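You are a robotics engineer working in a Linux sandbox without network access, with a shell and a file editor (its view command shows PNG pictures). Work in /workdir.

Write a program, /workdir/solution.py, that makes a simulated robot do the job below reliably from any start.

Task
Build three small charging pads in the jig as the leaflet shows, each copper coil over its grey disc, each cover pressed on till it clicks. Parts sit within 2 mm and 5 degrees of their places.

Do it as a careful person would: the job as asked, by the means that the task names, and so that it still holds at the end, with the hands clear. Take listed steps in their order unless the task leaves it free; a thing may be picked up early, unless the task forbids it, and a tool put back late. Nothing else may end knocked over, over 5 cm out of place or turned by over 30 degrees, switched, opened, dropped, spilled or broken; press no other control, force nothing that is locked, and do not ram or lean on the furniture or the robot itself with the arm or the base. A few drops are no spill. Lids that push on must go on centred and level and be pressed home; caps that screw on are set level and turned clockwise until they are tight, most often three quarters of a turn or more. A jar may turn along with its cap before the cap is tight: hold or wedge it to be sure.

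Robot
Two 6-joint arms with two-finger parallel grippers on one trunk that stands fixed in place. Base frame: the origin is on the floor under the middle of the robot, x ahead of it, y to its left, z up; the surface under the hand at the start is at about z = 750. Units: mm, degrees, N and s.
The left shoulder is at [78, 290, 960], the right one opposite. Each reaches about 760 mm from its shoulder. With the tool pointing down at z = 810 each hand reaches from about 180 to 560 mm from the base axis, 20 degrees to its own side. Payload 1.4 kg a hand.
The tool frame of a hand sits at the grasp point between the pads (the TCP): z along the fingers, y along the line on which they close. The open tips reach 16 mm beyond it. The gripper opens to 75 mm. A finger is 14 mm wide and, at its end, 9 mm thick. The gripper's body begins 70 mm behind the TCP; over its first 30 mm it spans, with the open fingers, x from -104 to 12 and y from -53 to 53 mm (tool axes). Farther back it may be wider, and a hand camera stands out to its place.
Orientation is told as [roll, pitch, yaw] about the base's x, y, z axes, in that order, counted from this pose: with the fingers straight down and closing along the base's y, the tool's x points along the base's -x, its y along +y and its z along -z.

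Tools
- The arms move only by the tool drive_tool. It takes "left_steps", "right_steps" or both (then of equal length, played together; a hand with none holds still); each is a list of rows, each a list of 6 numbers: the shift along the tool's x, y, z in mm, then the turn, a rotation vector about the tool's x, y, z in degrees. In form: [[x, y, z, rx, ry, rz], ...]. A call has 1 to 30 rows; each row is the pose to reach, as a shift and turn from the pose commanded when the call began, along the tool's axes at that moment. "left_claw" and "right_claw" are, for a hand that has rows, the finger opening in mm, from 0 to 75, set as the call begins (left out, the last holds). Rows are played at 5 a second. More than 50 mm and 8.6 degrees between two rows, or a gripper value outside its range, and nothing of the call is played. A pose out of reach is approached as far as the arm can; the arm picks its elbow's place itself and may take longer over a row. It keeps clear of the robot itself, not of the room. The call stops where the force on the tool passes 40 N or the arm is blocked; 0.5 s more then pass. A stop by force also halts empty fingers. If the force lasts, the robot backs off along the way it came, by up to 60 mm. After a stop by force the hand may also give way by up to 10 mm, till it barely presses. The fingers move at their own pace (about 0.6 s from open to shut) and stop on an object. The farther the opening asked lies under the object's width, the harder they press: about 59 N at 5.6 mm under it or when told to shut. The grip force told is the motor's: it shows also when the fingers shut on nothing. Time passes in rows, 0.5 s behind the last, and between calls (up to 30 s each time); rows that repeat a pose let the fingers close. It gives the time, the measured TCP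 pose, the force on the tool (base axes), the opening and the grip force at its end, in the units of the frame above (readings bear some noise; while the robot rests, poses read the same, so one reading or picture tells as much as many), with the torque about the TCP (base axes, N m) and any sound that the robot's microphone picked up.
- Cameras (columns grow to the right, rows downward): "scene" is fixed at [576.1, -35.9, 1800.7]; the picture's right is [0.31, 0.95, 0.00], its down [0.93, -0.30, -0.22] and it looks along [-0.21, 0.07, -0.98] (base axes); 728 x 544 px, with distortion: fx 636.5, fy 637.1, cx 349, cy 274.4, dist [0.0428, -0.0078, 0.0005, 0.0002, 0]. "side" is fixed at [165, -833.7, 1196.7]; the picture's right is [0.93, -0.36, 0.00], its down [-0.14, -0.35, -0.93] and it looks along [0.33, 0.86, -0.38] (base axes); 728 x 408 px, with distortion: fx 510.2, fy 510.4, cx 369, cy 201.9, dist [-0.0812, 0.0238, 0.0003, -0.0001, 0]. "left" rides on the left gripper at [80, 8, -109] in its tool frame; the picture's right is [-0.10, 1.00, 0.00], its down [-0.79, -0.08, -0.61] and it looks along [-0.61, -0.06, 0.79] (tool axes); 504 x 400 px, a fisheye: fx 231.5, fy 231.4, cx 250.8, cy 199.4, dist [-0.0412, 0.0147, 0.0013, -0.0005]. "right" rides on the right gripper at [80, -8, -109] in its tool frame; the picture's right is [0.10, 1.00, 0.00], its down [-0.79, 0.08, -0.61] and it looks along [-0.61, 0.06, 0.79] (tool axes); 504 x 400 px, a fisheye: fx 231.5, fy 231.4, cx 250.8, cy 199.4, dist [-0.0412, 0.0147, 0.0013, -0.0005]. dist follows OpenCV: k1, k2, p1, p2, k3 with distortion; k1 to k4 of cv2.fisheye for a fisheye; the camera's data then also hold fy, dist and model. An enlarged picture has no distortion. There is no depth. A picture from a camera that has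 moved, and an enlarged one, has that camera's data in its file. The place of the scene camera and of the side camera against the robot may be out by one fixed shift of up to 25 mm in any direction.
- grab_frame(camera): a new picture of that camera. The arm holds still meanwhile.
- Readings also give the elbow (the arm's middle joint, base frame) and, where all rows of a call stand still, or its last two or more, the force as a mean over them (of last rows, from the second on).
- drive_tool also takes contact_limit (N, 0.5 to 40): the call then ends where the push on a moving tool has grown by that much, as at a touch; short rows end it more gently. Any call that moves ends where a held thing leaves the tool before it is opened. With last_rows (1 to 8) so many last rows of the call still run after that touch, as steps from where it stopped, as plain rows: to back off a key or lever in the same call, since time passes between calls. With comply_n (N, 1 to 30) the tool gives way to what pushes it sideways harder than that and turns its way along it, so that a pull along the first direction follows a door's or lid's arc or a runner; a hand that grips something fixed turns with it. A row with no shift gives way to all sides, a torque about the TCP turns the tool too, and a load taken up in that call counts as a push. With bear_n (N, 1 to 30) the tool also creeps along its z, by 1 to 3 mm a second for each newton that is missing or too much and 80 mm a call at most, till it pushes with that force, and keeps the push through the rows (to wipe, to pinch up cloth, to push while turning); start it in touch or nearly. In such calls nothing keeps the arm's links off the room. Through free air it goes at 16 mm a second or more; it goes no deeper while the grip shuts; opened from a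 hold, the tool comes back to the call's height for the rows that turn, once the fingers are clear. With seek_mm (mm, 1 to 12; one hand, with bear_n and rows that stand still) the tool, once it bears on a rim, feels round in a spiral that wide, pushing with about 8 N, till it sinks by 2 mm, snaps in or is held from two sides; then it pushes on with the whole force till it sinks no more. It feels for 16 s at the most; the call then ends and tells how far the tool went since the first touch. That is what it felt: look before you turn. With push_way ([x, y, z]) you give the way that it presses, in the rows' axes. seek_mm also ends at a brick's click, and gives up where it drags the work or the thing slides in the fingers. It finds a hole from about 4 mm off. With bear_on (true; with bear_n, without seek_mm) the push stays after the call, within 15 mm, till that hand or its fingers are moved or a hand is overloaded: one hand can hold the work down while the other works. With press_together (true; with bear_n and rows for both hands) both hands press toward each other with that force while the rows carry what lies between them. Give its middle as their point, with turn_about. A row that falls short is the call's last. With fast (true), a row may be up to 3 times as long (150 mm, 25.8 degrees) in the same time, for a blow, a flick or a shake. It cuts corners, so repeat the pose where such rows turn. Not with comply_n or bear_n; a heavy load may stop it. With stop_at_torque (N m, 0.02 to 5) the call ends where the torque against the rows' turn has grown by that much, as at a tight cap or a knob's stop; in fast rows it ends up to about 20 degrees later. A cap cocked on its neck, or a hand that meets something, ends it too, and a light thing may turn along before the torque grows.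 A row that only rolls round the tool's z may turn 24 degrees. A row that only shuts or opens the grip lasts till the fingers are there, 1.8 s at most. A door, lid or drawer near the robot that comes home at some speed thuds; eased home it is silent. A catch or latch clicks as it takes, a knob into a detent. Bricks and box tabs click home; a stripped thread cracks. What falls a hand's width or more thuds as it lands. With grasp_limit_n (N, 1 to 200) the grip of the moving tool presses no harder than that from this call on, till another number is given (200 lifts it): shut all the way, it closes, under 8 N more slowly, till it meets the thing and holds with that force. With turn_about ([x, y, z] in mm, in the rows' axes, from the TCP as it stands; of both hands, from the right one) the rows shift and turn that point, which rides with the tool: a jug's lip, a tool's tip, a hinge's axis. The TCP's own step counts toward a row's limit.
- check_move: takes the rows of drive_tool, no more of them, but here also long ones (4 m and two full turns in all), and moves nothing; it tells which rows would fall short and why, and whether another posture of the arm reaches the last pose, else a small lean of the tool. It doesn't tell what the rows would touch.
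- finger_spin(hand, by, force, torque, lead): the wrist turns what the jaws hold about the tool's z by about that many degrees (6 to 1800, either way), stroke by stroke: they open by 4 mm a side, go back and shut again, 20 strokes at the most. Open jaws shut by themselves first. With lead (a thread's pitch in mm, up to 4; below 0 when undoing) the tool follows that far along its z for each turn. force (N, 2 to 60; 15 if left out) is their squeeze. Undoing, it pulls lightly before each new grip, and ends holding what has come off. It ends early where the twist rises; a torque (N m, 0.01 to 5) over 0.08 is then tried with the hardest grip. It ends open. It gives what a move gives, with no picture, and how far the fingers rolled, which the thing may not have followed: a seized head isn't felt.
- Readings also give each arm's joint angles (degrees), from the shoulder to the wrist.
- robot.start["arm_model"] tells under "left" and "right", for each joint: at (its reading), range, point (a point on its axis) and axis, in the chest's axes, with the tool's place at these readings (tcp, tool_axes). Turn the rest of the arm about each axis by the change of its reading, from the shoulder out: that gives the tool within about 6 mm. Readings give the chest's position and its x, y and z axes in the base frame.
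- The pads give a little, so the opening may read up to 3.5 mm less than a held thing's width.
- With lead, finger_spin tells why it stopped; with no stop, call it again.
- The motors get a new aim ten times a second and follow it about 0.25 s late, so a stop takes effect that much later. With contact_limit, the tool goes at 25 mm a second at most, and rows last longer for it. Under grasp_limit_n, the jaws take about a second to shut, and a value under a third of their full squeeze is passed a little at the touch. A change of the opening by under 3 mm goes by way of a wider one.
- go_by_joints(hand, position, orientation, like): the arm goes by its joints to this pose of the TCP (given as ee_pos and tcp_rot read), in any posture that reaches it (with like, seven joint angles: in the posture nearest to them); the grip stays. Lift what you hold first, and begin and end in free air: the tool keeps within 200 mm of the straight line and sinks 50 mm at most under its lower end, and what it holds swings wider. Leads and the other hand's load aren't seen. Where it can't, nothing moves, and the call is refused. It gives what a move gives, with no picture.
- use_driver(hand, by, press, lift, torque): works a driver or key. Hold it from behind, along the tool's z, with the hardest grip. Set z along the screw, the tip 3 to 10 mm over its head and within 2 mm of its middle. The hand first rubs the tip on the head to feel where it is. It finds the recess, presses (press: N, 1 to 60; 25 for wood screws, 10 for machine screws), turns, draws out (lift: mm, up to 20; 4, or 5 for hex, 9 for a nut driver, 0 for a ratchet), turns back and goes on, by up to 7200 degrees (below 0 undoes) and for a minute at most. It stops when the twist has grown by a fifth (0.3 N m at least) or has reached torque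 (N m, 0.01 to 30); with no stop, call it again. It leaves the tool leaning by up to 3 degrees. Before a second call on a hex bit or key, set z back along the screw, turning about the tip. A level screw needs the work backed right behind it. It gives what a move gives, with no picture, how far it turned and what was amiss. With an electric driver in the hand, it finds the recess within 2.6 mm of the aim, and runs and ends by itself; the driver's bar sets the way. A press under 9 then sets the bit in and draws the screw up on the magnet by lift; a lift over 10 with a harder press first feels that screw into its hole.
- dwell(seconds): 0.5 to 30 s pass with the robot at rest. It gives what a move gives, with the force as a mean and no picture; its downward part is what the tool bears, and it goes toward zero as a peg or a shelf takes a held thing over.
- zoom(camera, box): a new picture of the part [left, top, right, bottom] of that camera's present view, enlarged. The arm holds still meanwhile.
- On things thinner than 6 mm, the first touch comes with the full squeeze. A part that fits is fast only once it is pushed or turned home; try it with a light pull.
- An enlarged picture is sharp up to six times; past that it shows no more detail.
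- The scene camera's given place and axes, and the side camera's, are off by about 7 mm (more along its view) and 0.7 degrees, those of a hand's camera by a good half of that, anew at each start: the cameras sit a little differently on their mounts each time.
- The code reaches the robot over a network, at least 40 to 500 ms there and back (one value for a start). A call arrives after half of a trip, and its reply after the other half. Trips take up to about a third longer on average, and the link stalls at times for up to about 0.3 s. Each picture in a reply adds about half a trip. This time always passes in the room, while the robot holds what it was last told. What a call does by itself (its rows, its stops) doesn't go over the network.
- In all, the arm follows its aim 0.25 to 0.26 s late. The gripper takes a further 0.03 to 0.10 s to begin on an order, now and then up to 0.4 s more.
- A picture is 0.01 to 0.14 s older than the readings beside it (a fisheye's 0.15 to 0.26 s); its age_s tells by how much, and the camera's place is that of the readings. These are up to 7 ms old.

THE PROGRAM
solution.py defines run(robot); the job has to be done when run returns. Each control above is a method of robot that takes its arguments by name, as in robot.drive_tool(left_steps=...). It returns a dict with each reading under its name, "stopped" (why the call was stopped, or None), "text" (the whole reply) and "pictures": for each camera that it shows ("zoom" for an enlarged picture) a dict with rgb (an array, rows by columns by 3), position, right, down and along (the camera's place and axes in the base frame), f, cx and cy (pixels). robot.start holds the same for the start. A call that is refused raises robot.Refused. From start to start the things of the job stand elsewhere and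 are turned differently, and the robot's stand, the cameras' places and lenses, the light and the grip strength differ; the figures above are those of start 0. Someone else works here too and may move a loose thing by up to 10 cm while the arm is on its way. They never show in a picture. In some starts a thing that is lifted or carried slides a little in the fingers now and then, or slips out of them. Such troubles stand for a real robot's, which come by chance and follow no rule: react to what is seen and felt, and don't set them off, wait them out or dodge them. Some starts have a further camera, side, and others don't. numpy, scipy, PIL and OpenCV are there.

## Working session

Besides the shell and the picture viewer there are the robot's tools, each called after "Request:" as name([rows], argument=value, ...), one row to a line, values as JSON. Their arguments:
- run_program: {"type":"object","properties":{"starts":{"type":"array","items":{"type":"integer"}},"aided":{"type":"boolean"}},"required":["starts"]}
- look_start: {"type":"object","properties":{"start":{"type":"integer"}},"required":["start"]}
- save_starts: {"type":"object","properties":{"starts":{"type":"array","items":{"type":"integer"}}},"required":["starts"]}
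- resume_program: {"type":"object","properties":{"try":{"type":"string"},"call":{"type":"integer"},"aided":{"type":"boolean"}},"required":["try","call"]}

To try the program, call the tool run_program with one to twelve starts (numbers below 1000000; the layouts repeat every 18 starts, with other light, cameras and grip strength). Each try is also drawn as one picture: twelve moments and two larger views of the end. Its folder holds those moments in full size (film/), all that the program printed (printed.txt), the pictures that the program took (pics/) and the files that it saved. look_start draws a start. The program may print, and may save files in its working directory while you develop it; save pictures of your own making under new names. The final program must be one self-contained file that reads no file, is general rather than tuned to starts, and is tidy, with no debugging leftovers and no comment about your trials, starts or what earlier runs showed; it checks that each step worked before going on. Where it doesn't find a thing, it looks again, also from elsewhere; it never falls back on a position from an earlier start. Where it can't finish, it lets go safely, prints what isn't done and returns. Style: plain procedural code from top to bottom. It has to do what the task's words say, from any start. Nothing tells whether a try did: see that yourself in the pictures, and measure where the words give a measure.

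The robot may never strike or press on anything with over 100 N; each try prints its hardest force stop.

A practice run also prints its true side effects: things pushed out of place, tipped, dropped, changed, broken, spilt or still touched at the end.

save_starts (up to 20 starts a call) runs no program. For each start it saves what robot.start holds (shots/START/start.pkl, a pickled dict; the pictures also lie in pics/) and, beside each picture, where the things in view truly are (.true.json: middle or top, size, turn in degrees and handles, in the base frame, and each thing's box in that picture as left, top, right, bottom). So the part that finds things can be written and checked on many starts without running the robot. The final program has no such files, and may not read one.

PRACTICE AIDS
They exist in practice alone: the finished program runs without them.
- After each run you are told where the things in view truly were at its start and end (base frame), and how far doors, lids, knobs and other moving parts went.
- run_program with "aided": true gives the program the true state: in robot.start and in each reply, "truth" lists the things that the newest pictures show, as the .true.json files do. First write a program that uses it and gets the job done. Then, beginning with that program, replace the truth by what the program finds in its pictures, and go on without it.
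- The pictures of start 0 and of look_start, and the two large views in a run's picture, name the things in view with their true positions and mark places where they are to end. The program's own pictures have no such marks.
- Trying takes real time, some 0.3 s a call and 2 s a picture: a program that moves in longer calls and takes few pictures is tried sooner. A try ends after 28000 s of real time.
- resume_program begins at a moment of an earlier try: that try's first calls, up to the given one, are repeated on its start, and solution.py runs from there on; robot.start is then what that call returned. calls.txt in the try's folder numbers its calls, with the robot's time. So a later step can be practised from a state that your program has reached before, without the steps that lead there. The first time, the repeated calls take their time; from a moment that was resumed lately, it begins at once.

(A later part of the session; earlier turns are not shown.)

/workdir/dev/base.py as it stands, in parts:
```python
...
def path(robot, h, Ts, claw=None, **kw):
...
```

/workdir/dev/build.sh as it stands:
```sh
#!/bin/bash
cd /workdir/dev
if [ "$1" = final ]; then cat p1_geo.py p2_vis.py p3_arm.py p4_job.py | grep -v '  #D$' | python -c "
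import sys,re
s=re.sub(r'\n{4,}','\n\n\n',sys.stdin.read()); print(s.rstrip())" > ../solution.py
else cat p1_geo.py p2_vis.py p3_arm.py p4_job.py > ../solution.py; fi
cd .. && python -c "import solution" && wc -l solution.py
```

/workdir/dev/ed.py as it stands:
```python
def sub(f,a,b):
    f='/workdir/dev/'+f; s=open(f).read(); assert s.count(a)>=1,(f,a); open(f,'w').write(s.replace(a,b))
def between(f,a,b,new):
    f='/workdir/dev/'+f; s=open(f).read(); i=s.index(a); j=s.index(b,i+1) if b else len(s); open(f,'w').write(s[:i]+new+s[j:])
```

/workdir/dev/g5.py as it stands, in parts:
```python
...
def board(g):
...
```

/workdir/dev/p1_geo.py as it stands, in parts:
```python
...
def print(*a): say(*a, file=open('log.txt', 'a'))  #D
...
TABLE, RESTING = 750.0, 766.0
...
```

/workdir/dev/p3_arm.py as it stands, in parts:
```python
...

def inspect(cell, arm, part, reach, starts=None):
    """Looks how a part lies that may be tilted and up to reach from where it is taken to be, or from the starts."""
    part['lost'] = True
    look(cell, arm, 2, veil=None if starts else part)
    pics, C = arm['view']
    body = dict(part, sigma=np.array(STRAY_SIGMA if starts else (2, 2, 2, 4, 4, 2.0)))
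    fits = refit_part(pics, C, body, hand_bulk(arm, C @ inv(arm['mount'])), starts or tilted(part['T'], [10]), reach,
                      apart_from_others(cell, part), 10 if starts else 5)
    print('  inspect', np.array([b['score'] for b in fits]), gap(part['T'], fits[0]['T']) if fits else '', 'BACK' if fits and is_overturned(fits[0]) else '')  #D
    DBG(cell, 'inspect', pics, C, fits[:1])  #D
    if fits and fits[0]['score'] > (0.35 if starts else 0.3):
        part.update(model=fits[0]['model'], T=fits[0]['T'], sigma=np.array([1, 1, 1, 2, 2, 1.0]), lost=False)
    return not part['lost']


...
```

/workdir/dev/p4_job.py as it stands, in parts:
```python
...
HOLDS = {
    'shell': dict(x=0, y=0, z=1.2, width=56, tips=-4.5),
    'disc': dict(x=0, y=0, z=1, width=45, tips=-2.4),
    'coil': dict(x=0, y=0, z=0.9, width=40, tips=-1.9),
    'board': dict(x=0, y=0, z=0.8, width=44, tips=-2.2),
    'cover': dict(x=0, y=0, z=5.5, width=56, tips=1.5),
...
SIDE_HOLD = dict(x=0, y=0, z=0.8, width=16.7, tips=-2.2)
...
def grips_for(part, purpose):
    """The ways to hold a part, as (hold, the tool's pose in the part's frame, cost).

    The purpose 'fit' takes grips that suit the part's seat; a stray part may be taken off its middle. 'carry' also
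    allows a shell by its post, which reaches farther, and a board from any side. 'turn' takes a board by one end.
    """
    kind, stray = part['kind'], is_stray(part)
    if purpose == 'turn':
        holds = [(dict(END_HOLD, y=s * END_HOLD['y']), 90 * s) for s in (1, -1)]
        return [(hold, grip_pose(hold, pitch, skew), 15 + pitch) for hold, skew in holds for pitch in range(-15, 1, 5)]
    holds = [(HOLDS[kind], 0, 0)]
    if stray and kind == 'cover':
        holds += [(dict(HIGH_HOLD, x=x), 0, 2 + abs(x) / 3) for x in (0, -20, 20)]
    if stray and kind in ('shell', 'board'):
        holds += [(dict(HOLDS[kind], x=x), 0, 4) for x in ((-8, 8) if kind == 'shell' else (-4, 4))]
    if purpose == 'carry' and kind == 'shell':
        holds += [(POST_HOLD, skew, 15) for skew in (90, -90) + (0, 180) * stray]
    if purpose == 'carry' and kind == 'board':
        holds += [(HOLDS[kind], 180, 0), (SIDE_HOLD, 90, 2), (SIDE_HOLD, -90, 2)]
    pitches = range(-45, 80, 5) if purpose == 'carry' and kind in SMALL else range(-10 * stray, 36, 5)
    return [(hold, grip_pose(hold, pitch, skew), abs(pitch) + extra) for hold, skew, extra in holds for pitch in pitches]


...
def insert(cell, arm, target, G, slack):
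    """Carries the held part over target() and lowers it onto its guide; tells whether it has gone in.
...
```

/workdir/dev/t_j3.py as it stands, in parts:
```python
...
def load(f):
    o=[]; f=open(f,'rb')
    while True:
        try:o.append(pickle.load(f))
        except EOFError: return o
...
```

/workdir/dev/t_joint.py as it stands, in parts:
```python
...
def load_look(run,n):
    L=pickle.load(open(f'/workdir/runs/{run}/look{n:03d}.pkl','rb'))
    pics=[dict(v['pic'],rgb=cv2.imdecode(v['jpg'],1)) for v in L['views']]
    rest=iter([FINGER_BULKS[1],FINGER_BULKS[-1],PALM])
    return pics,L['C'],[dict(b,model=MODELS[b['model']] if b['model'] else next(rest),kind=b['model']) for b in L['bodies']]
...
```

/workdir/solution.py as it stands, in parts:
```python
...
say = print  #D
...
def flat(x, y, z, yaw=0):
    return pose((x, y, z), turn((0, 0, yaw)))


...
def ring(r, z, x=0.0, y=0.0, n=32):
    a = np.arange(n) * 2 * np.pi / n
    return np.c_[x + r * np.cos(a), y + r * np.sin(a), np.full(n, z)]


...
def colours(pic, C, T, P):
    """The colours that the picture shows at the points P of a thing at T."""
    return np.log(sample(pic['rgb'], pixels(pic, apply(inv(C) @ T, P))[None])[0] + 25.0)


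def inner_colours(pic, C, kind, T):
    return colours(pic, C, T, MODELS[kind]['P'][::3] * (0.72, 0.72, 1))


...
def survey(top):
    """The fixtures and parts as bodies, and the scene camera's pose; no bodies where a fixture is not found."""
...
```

```bash
cd /workdir/dev; cat > t_col.py <<'E'
import sys,glob,re
from t_joint import *
for d in sys.argv[1:]:
    run=d.split('/')[-1]; out={}
    L=sorted(glob.glob(d+'/lost*.pkl'))
    if not L: continue
    first=pickle.load(open(d+'/top.pkl','rb')); _,_,_,cell=pickle.load(open(L[0],'rb'))
    bodies,Cs=survey(first) if not os.path.exists('/tmp/sv_'+run) else pickle.load(open('/tmp/sv_'+run,'rb')) if (os:=__import__('os')) else 0
E
cat > t_col.py <<'E'
import sys,glob,re,os
from t_joint import *
import solution
solution.print=lambda *a: None
os.chdir('/tmp')
for d in sys.argv[1:]:
    run=d.split('/')[-1]; out={}
    first=pickle.load(open(f'/workdir/runs/{run}/top.pkl','rb'))
    if not os.path.exists('/tmp/sv_'+run): 
        b,Cs=survey(first); pickle.dump(({x['kind']:x['colours'] for x in b if 'colours' in x},Cs),open('/tmp/sv_'+run,'wb'))
    col,Cs=pickle.load(open('/tmp/sv_'+run,'rb'))
    for f in sorted(glob.glob(f'/workdir/runs/{run}/look*.pkl')):
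        L=pickle.load(open(f,'rb'))
        if L['text']=='inspect' and L['bodies'] and L['bodies'][0]['match']>0.33:
            n=int(re.findall(r'(\d+)\.pkl',f)[0]); pics,C,B=load_look(run,n); b=B[0]; kind=b['kind'].split()[-1]
            around=flat(*b['T'][:2,3],755); P=np.vstack([ring(r,0) for r in (35,50,65)])
            cast=np.median(colours(pics[0],C,around,P)-colours(first,Cs,around,P),axis=0)
            e=np.median(inner_colours(pics[0],C,kind,b['T'])-cast-col[kind],axis=0)
            out.setdefault(kind,[]).append('%d%s:%.2f(%.1f %.2f %.2f)'%(n,'B'*(kind!=b['kind']),b['match'],e[1],e[0]-e[1],e[2]-e[1]))
    say(run,' '.join(out.get('board',[])))
E
OMP_NUM_THREADS=1 python t_col.py 029_start5{6,7,8} 029_start63 030_start0 > /tmp/o1 & OMP_NUM_THREADS=1 python t_col.py 029_start6{1,2} 032_start{0,4,9} > /tmp/o2; wait; cat /tmp/o1 /tmp/o2 | cut -c1-900
```

```text
029_start56 179:0.54(0.3 0.00 0.04) 191:0.52(0.1 -0.07 0.00) 199:0.40(0.1 -0.00 0.02) 204:0.36(-0.0 -0.04 0.06) 207:0.40(0.2 -0.05 -0.00) 219:0.52(-0.1 -0.06 0.02) 230:0.48(-0.1 0.01 -0.02) 243:0.52(0.2 -0.06 -0.02)
029_start57 213:0.39(0.5 0.32 0.28) 223:0.37(0.8 0.33 0.34) 230:0.37(0.3 0.25 0.13) 237:0.44(0.4 0.32 0.18) 243:0.41(0.9 0.61 0.39) 248:0.44(0.8 0.59 0.40) 254:0.41(0.6 0.44 0.27) 262:0.42(0.9 0.20 0.36) 267:0.45(0.8 0.61 0.37) 279:0.44(0.7 0.56 0.37) 291:0.44(0.7 0.65 0.37) 303:0.45(0.7 0.69 0.39) 306:0.60(-0.0 0.07 0.03) 314:0.64(-0.1 -0.01 -0.02) 320:0.60(0.0 0.04 0.02) 328:0.60(-0.1 0.10 0.04) 341:0.53(0.1 0.04 0.05) 350:0.59(0.0 0.02 -0.01) 361:0.58(0.2 -0.07 -0.08)
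029_start58 177:0.50(-0.3 -0.16 -0.15) 204:0.56(-0.2 -0.31 -0.20) 214:0.58(-0.3 -0.27 -0.16) 221:0.61(-0.3 -0.19 -0.15) 233:0.58(-0.3 -0.23 -0.18)
029_start63 236:0.57(-0.1 0.03 -0.01) 245:0.64(-0.2 -0.08 -0.04) 252:0.67(-0.1 -0.06 -0.04) 263:0.60(0.1 -0.01 -0.01) 273:0.33(0.2 0.23 0.08) 277:0.40(0.7 0.44 0.30) 286:0.35(0.2 0.02 0.02) 298:0.43(0.3 0.14 0.08) 310:0.40(0.2 0.19 0.19) 323:0.38(0.2 0.24 0.15) 335:0.37(0.2 0.24 0.22) 348:0.39(0.1 0.33 0.28) 352:0.38(0.2 0.24 0.25) 356:0.40(0.1 0.29 0.22) 361:0.39(0.4 0.30 0.27) 365:0.43(0.3 0.27 0.20) 369:0.41(0.7 0.46 0.38) 376:0.58(0.2 0.03 0.03) 386:0.58(-0.1 -0.09 -0.05)
030_start0 17:0.35(0.2 0.27 0.19) 21:0.35(-0.3 0.08 -0.00) 23B:0.53(0.5 0.46 0.26) 26B:0.45(0.5 0.50 0.26) 31B:0.56(0.0 -0.20 -0.09) 38:0.35(0.0 0.21 0.17) 40B:0.36(0.4 0.41 0.26) 51:0.37(0.3 0.29 0.20) 59:0.66(-0.3 -0.15 -0.08) 66:0.65(-0.2 -0.14 -0.07) 76:0.66(-0.2 -0.16 -0.10) 83:0.61(0.1 0.05 0.01)
029_start61 241:0.48(0.1 -0.01 0.01) 259:0.56(0.0 0.08 0.03) 262:0.43(-0.0 0.07 0.01) 270:0.44(0.5 0.61 0.36) 273:0.42(0.6 0.52 0.39) 283:0.40(0.3 0.48 0.37) 290:0.39(0.2 0.38 0.25) 295:0.41(0.3 0.49 0.36) 304:0.40(0.5 0.42 0.37) 318:0.35(0.4 0.39 0.22) 320:0.39(0.2 0.60 0.36) 323:0.39(0.2 0.60 0.38) 334:0.34(0.1 0.57 0.41) 336:0.43(0.1 -0.08 0.09) 345:0.43(-0.1 0.01 -0.04) 359:0.46(0.1 -0.04 -0.01) 372:0.46(0.1 -0.15 -0.03) 382:0.46(0.1 -0.15 -0.04) 393:0.46(0.1 -0.16 -0.04) 406:0.46(0.1 -0.16 -0.04) 420:0.45(0.1 -0.14 -0.04) 432:0.45(0.1 -0.15 -0.04) 450:0.45(0.2 -0.18 -0.05) 464:0.46(0.1 -0.15 -0.03) 481:0.46(0.1 -0.12 -0.01)
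029_start62 309:0.58(0.0 -0.00 -0.01) 320:0.60(0.2 0.02 0.01) 329:0.62(0.1 -0.03 -0.01) 346:0.52(-0.2 -0.01 0.04) 349:0.38(0.8 0.25 0.17) 361:0.48(0.8 0.64 0.37) 365:0.51(0.7 0.66 0.38) 369:0.50(0.8 0.61 0.38) 372:0.44(0.7 0.51 0.29) 380:0.48(0.8 0.63 0.38) 392:0.46(0.7 0.58 0.37) 404:0.49(0.8 0.62 0.36) 416:0.49(0.7 0.65 0.37) 428:0.48(0.7 0.55 0.38) 442:0.44(0.7 0.54 0.30) 451:0.46(0.9 0.59 0.39)
032_start0 19B:0.69(-0.0 -0.11 -0.07) 25B:0.63(-0.0 -0.24 -0.13) 30B:0.62(-0.1 -0.22 -0.11) 35B:0.38(0.2 0.35 0.29) 47B:0.37(0.1 0.38 0.29) 59B:0.41(0.0 0.29 0.23)
032_start4 17B:0.63(-0.0 -0.14 -0.08) 23:0.45(0.1 0.12 0.09) 26B:0.62(0.1 0.11 0.09)
032_start9 17B:0.57(0.1 -0.12 -0.02) 24B:0.55(-0.0 0.01 0.00) 30B:0.58(-0.1 0.02 0.01) 35B:0.57(-0.0 0.02 0.01) 40B:0.55(-0.0 0.01 0.02)
```

```bash
cd /workdir/dev; cat > /tmp/e10.py <<'E'
import sys; sys.path.insert(0,'/workdir/dev')
from ed import *
P='p4_job.py'
sub(P,"""        holds += [(HOLDS[kind], 180, 0), (SIDE_HOLD, 90, 2), (SIDE_HOLD, -90, 2)]
""","""        holds += [(HOLDS[kind], 180, 0)] + [(SIDE_HOLD, skew, 2 + min(30, 140 * abs(part['T'][2, 0]))) for skew in (90, -90)]
""")
sub('p3_arm.py','''def inspect(cell''','''def lacks_green(cell, pic, C, board):
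    """How much less green the board looks than it did on its tray, allowing for this camera's colour cast."""
    around = flat(*board['T'][:2, 3], TABLE + 5), np.vstack([ring(r, 0) for r in (35, 50, 65)])
    cast = np.median(colours(pic, C, *around) - colours(cell['first view'], cell['scene'], *around), axis=0)
    red, green, _ = np.median(inner_colours(pic, C, 'board', board['T']) - cast - board['colours'], axis=0)
    return max(0, red - green - 0.1)


def inspect(cell''')
sub('p3_arm.py',"""    print('  inspect', np""","""    if starts and part['kind'] == 'board':
        fits = sorted((dict(b, score=b['score'] - lacks_green(cell, pics[0], C, b)) for b in fits), key=lambda b: -b['score'])
    print('  inspect', np""")
E
python /tmp/e10.py; ./build.sh; cd ..; for s in 1 9; do echo "--- $s"; grep -v -e '^   move' -e '^  look' -e 'jump miss' -e 'truth form' -e '^  tray' -e survey -e mount -e '^  servo' -e REACH -e ferrite -e 'copper' -e '  view' runs/032_start$s/log.txt | cut -c1-130 | head -$((s==1?90:40)); done
```

```text
1829 solution.py
--- 1
== turn [ 510.41 -102.94  766.  ] tilt 0 yaw -1 right (15, -90, 0, -14, -5) 5 58.3
  closed 16.6
      true circuit board [505, -95, 790] yaw -89.0 tilt 1
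  grip vs plan [ 0.91 -0.34 -2.55 -1.37  1.91 -1.15] width 16.6 tips 7.41
      true circuit board [508, -61, 813] yaw 91.0 tilt 51
      true circuit board [510, -65, 778] yaw 91.0 tilt 49
  swept (0, 28) [-10.33   1.26  33.97] 17.1 [ 9.2  4.1 -1.7]
      true circuit board [508, -84, 786] yaw 109.0 tilt 88
  swept (9, 26) [ 0.3   1.68 32.59] 17.0 [ 8.2  4.2 -1.7]
      true circuit board [508, -89, 785] yaw -91.0 tilt 105
  swept (15, 26) [ 7.61  1.33 29.91] 17.0 [5.8 2.6 0.5]
      true circuit board [508, -93, 784] yaw -90.0 tilt 117
  swept (15, 3) [11.76  3.98  9.2 ] 17.1 [-4.9 -0.8  3.5]
      true circuit board [511, -92, 770] yaw -91.0 tilt 150
      true circuit board [511, -92, 766] yaw -90.0 tilt 180
  inspect [0.65 0.62 0.62 0.62 0.54 0.53 0.53 0.41 0.39 0.28 0.24 0.23] [ 3.57  2.11  1.17 -0.59 -0.09  0.12] BACK
  feel True
  closed 17.8
      true circuit board [508, 103, 775] yaw -91.0 tilt 3
      true circuit board [506, 3, 775] yaw -91.0 tilt 3
      true circuit board [507, -93, 772] yaw -90.0 tilt 179
      true peg board [553, 3, 765] yaw -91.0 tilt 3
  grip vs plan [-1.95  0.79 -4.73 -0.65 -0.46  0.14] width 17.8 tips 7.05
NOTE lost board [506.28 -66.35 766.  ]
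  above [('0.51 0.97 back', [509.0, -72.0], 1), ('0.49 1.00', [503.0, 26.0], 4)]
      true circuit board [499, 132, 768] yaw -89.0 tilt 0
      true circuit board [500, 32, 768] yaw -89.0 tilt 0
      true circuit board [507, -64, 766] yaw -66.0 tilt 180
      true peg board [547, 33, 761] yaw -89.0 tilt 0
  inspect [0.65 0.62 0.54 0.53 0.37 0.37 0.36 0.36] [ 0.96  0.13 -0.7   0.12  0.15 -1.1 ] BACK
NOTE found [509.48 -71.71 765.3 ] yaw 23 tilt 0
== board [509.48 -71.71 765.3 ] to [502.02 -75.62] right (0, -90, 0, 0, -2.2) 25 242.7
  feel True
  closed 16.2
      true circuit board [507, -64, 788] yaw -66.0 tilt 178
  grip vs plan [-1.73 -0.14 -0.55 -1.38  0.33  0.29] width 16.2 tips 2.99
      true circuit board [502, -67, 813] yaw -89.0 tilt 179
      true circuit board [501, -66, 782] yaw -89.0 tilt 179
      true circuit board [502, -67, 772] yaw -89.0 tilt 179
      true circuit board [501, -68, 768] yaw -89.0 tilt 179
  down 2 [ 0.6   0.62  4.47  0.3   0.05 -0.07] lowest 3.63 [-3.6 -2.   2.5]
      true circuit board [501, -67, 768] yaw -89.0 tilt 179
  down 7 [ 0.72  0.73  4.45  0.54 -0.42 -0.06] lowest 3.63 [9.6 3.8 3. ]
      true circuit board [504, -66, 775] yaw -89.0 tilt 178
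      true circuit board [502, -67, 768] yaw -89.0 tilt 179
  down 2 [ 0.97  0.75  4.42  0.55 -0.46 -0.06] lowest 3.81 [-3.7 -1.8  2.8]
      true circuit board [501, -67, 767] yaw -89.0 tilt 166
  inspect [0.51 0.48 0.48 0.2  0.17 0.14] [ -0.87  -0.05  -0.72   0.97 -10.62  -0.03] BACK
== turn [502.96 -74.5  769.7 ] tilt 11 yaw 0 right (15, -90, 0, -14, -5) 18 312.5
  feel False
  closed 16.7
      true circuit board [501, -67, 792] yaw -89.0 tilt 168
  grip vs plan [ 0.64 -0.15 -0.85  0.19  2.18 -0.8 ] width 16.7 tips 5.38
      true circuit board [501, -36, 809] yaw 91.0 tilt 129
      true circuit board [503, -35, 779] yaw 91.0 tilt 130
      true circuit board [498, -38, 774] yaw 90.0 tilt 130
  NOTE grip changed [-0.73  0.01 -0.    0.34  4.09 -0.21] 0.55 0.63
      true circuit board [501, -37, 774] yaw 91.0 tilt 130
  NOTE grip changed [ 0.83 -0.02 -0.13  0.25 -4.06  0.31] 0.63 0.58
  swept (0, 28) [-7.36 -0.31 33.04] 16.5 [ 7.   3.7 -2.1]
      true circuit board [500, -57, 786] yaw -91.0 tilt 83
  swept (9, 26) [ 4.45  0.04 27.12] 16.5 [ 1.9  1.7 -1.4]
      true circuit board [500, -63, 783] yaw -89.0 tilt 61
  swept (15, 3) [14.9   2.25  6.41] 16.5 [-1.   0.1  3.3]
      true circuit board [503, -67, 772] yaw -89.0 tilt 18
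      true circuit board [503, -69, 768] yaw -89.0 tilt 0
  inspect [0.59 0.56 0.56 0.56 0.4  0.4  0.39 0.34 0.33 0.31] [ 2.4  -1.71  0.69 -0.29 -0.16  0.27] 
== turn [504.86 -76.78 766.69] tilt 0 yaw 0 right (15, -90, 0, -14, -5) 15 386.1
  feel False
  closed 16.1
      true circuit board [502, -69, 794] yaw -89.0 tilt 5
  NOTE grip changed [-1.37 -0.08  0.87  3.51 -0.47 -0.09] 0.55 1.00
  grip vs plan [-0.26 -0.02  0.09  3.33 -0.65  0.12] width 16.5 tips 5.48
      true circuit board [501, -39, 812] yaw 91.0 tilt 52
      true circuit board [499, -41, 777] yaw 90.0 tilt 51
  swept (0, 28) [-5.75 -1.67 31.15] 16.7 [ 8.4  4.8 -1.3]
      true circuit board [498, -60, 784] yaw -87.0 tilt 101
  swept (9, 26) [ 4.53  0.62 29.49] 16.7 [10.3  3.9 -2.6]
      true circuit board [501, -66, 783] yaw -89.0 tilt 117
  swept (15, 3) [15.47  1.79  6.93] 16.7 [-0.5  0.7  3.6]
      true circuit board [502, -69, 770] yaw -89.0 tilt 162
      true circuit board [502, -70, 767] yaw -89.0 tilt 167
  inspect [0.6  0.57 0.57 0.57 0.5  0.5  0.5  0.22 0.21 0.21 0.2  0.2 ] [  0.85  -0.24   1.09   0.13 -13.04   0.64] BACK
--- 9
== turn [ 477.41 -147.45  766.  ] tilt 0 yaw 1 right (15, -90, 0, -14, -5) 4 56.5
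  closed 16.5
      true circuit board [455, -161, 792] yaw -88.0 tilt 1
  grip vs plan [-0.37 -0.27 -1.86 -0.89  1.06 -0.84] width 16.5 tips 6.59
      true circuit board [453, -131, 813] yaw 91.0 tilt 51
      true circuit board [456, -132, 778] yaw 91.0 tilt 51
  swept (0, 28) [-7.01  0.41 33.2 ] 16.9 [ 4.3  3.3 -2.1]
      true circuit board [457, -153, 786] yaw -95.0 tilt 95
  swept (9, 26) [ 4.97  0.86 28.85] 16.9 [-0.6  1.8  2.1]
      true circuit board [457, -159, 783] yaw -89.0 tilt 116
  swept (15, 3) [15.38  1.26  5.39] 16.9 [1.6 1.  3.5]
      true circuit board [458, -162, 769] yaw -89.0 tilt 165
      true circuit board [458, -162, 767] yaw -90.0 tilt 166
  inspect [0.58 0.55 0.55 0.55 0.5  0.5  0.33 0.23 0.22 0.22 0.21 0.19 0.17] [  0.63   1.5    1.09   0.38 -13.57  -0.16] BACK
  feel False
  closed 43.2
      true circuit board [457, -164, 792] yaw -90.0 tilt 170
  NOTE grip changed [ 0.29 -0.01 -0.55  2.65  5.   -1.19] 0.56 1.00
  grip vs plan [-1.72 -0.   -1.33  2.23  4.87 -1.44] width 43.2 tips 5.03
NOTE lost board [486.12 -92.88 766.  ]
  above [('0.51 0.87 back', [482.0, -92.0], 7), ('0.19 0.87', [479.0, -74.0], 5)]
      true circuit board [457, -60, 768] yaw -93.0 tilt 0
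      true circuit board [465, -107, 757] yaw -62.0 tilt 167
  inspect [0.57 0.52 0.51 0.5  0.5  0.5  0.48 0.4  0.39 0.36 0.3 ] [  0.99  -1.35  -6.35   2.58 -10.39  -1.8 ] BACK
NOTE found [483.15 -93.79 759.65] yaw 27 tilt 11
== board [483.15 -93.79 759.65] to [ 476.5  -147.07] right (0, -90, 0, 0, -2.2) 14 209.7
  feel True
  closed 0.1
NOTE lost board [482.88 -92.62 766.  ]
  above [('0.51 0.87 back', [481.0, -92.0], 7), ('0.20 0.89', [479.0, -74.0], 6), ('0.29 0.35', [464.0, -54.0], 5)]
      true circuit board [464, -108, 757] yaw -62.0 tilt 167
  inspect [0.59 0.53 0.51 0.5  0.5  0.49 0.48 0.44 0.44 0.31] [  1.76  -1.51  -6.74   3.71 -10.14  -1.12] BACK
NOTE found [482.91 -93.89 759.26] yaw 27 tilt 11
== board [482.91 -93.89 759.26] to [ 476.49 -147.06] right (0, 90, 0, 0, -2.2) 16 274.4
  feel True
  closed 0.0
NOTE lost board [483.11 -94.1  766.  ]
  above [('0.51 0.87 back', [482.0, -92.0], 7), ('0.20 0.72', [478.0, -60.0], 5)]
  inspect [0.58 0.55 0.52 0.52 0.51 0.51 0.5  0.49 0.49 0.3  0.25] [  1.55  -1.45  -6.51   2.35 -10.49  -1.97] BACK
NOTE found [483.82 -93.46 759.49] yaw 26 tilt 11
```

```bash
cd /workdir; ls dev; cat dev/build.sh; ls runs | tail -20
```

```text
an1.py
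an2.py
an3.py
an4.py
an5.py
base.py
big.py
build.sh
bund.py
cal.json
cal.py
dbg.py
ed.py
eng.py
ep.sh
fl.sh
g1.py
g2.py
g3.py
g4.py
g5.py
geo.py
kin.py
lg.sh
p1_geo.py
p2_029.txt
p2_vis.py
p3_020.txt
p3_028.txt
p3_029.txt
p3_arm.py
p3_old.txt
p4_020.txt
p4_028.txt
p4_029.txt
p4_job.py
p4_old.txt
plot.py
rect.py
show.py
sm.sh
sol_026.txt
t_col.py
t_elbow.py
t_far.py
t_grip.py
t_held.py
t_hook.py
t_j2.py
t_j3.py
t_joint.py
t_lost.py
t_plain.py
t_plan.py
t_show.py
t_stat.py
t_steep.py
t_stray.py
t_survey.py
t_tip.py
t_turn.py
t_two.py
t_ver.py
top.pkl
x1.py
x2.py
x3.py
x4.py
x5.py
#!/bin/bash
cd /workdir/dev
if [ "$1" = final ]; then cat p1_geo.py p2_vis.py p3_arm.py p4_job.py | grep -v '  #D$' | python -c "
import sys,re
s=re.sub(r'\n{4,}','\n\n\n',sys.stdin.read()); print(s.rstrip())" > ../solution.py
else cat p1_geo.py p2_vis.py p3_arm.py p4_job.py > ../solution.py; fi
cd .. && python -c "import solution" && wc -l solution.py
029_start58
029_start59
029_start60
029_start61
029_start62
029_start63
029_start64
029_start65
030_start0
030_start1
030_start4
030_start9
031_start0
031_start1
031_start4
031_start9
032_start0
032_start1
032_start4
032_start9
```

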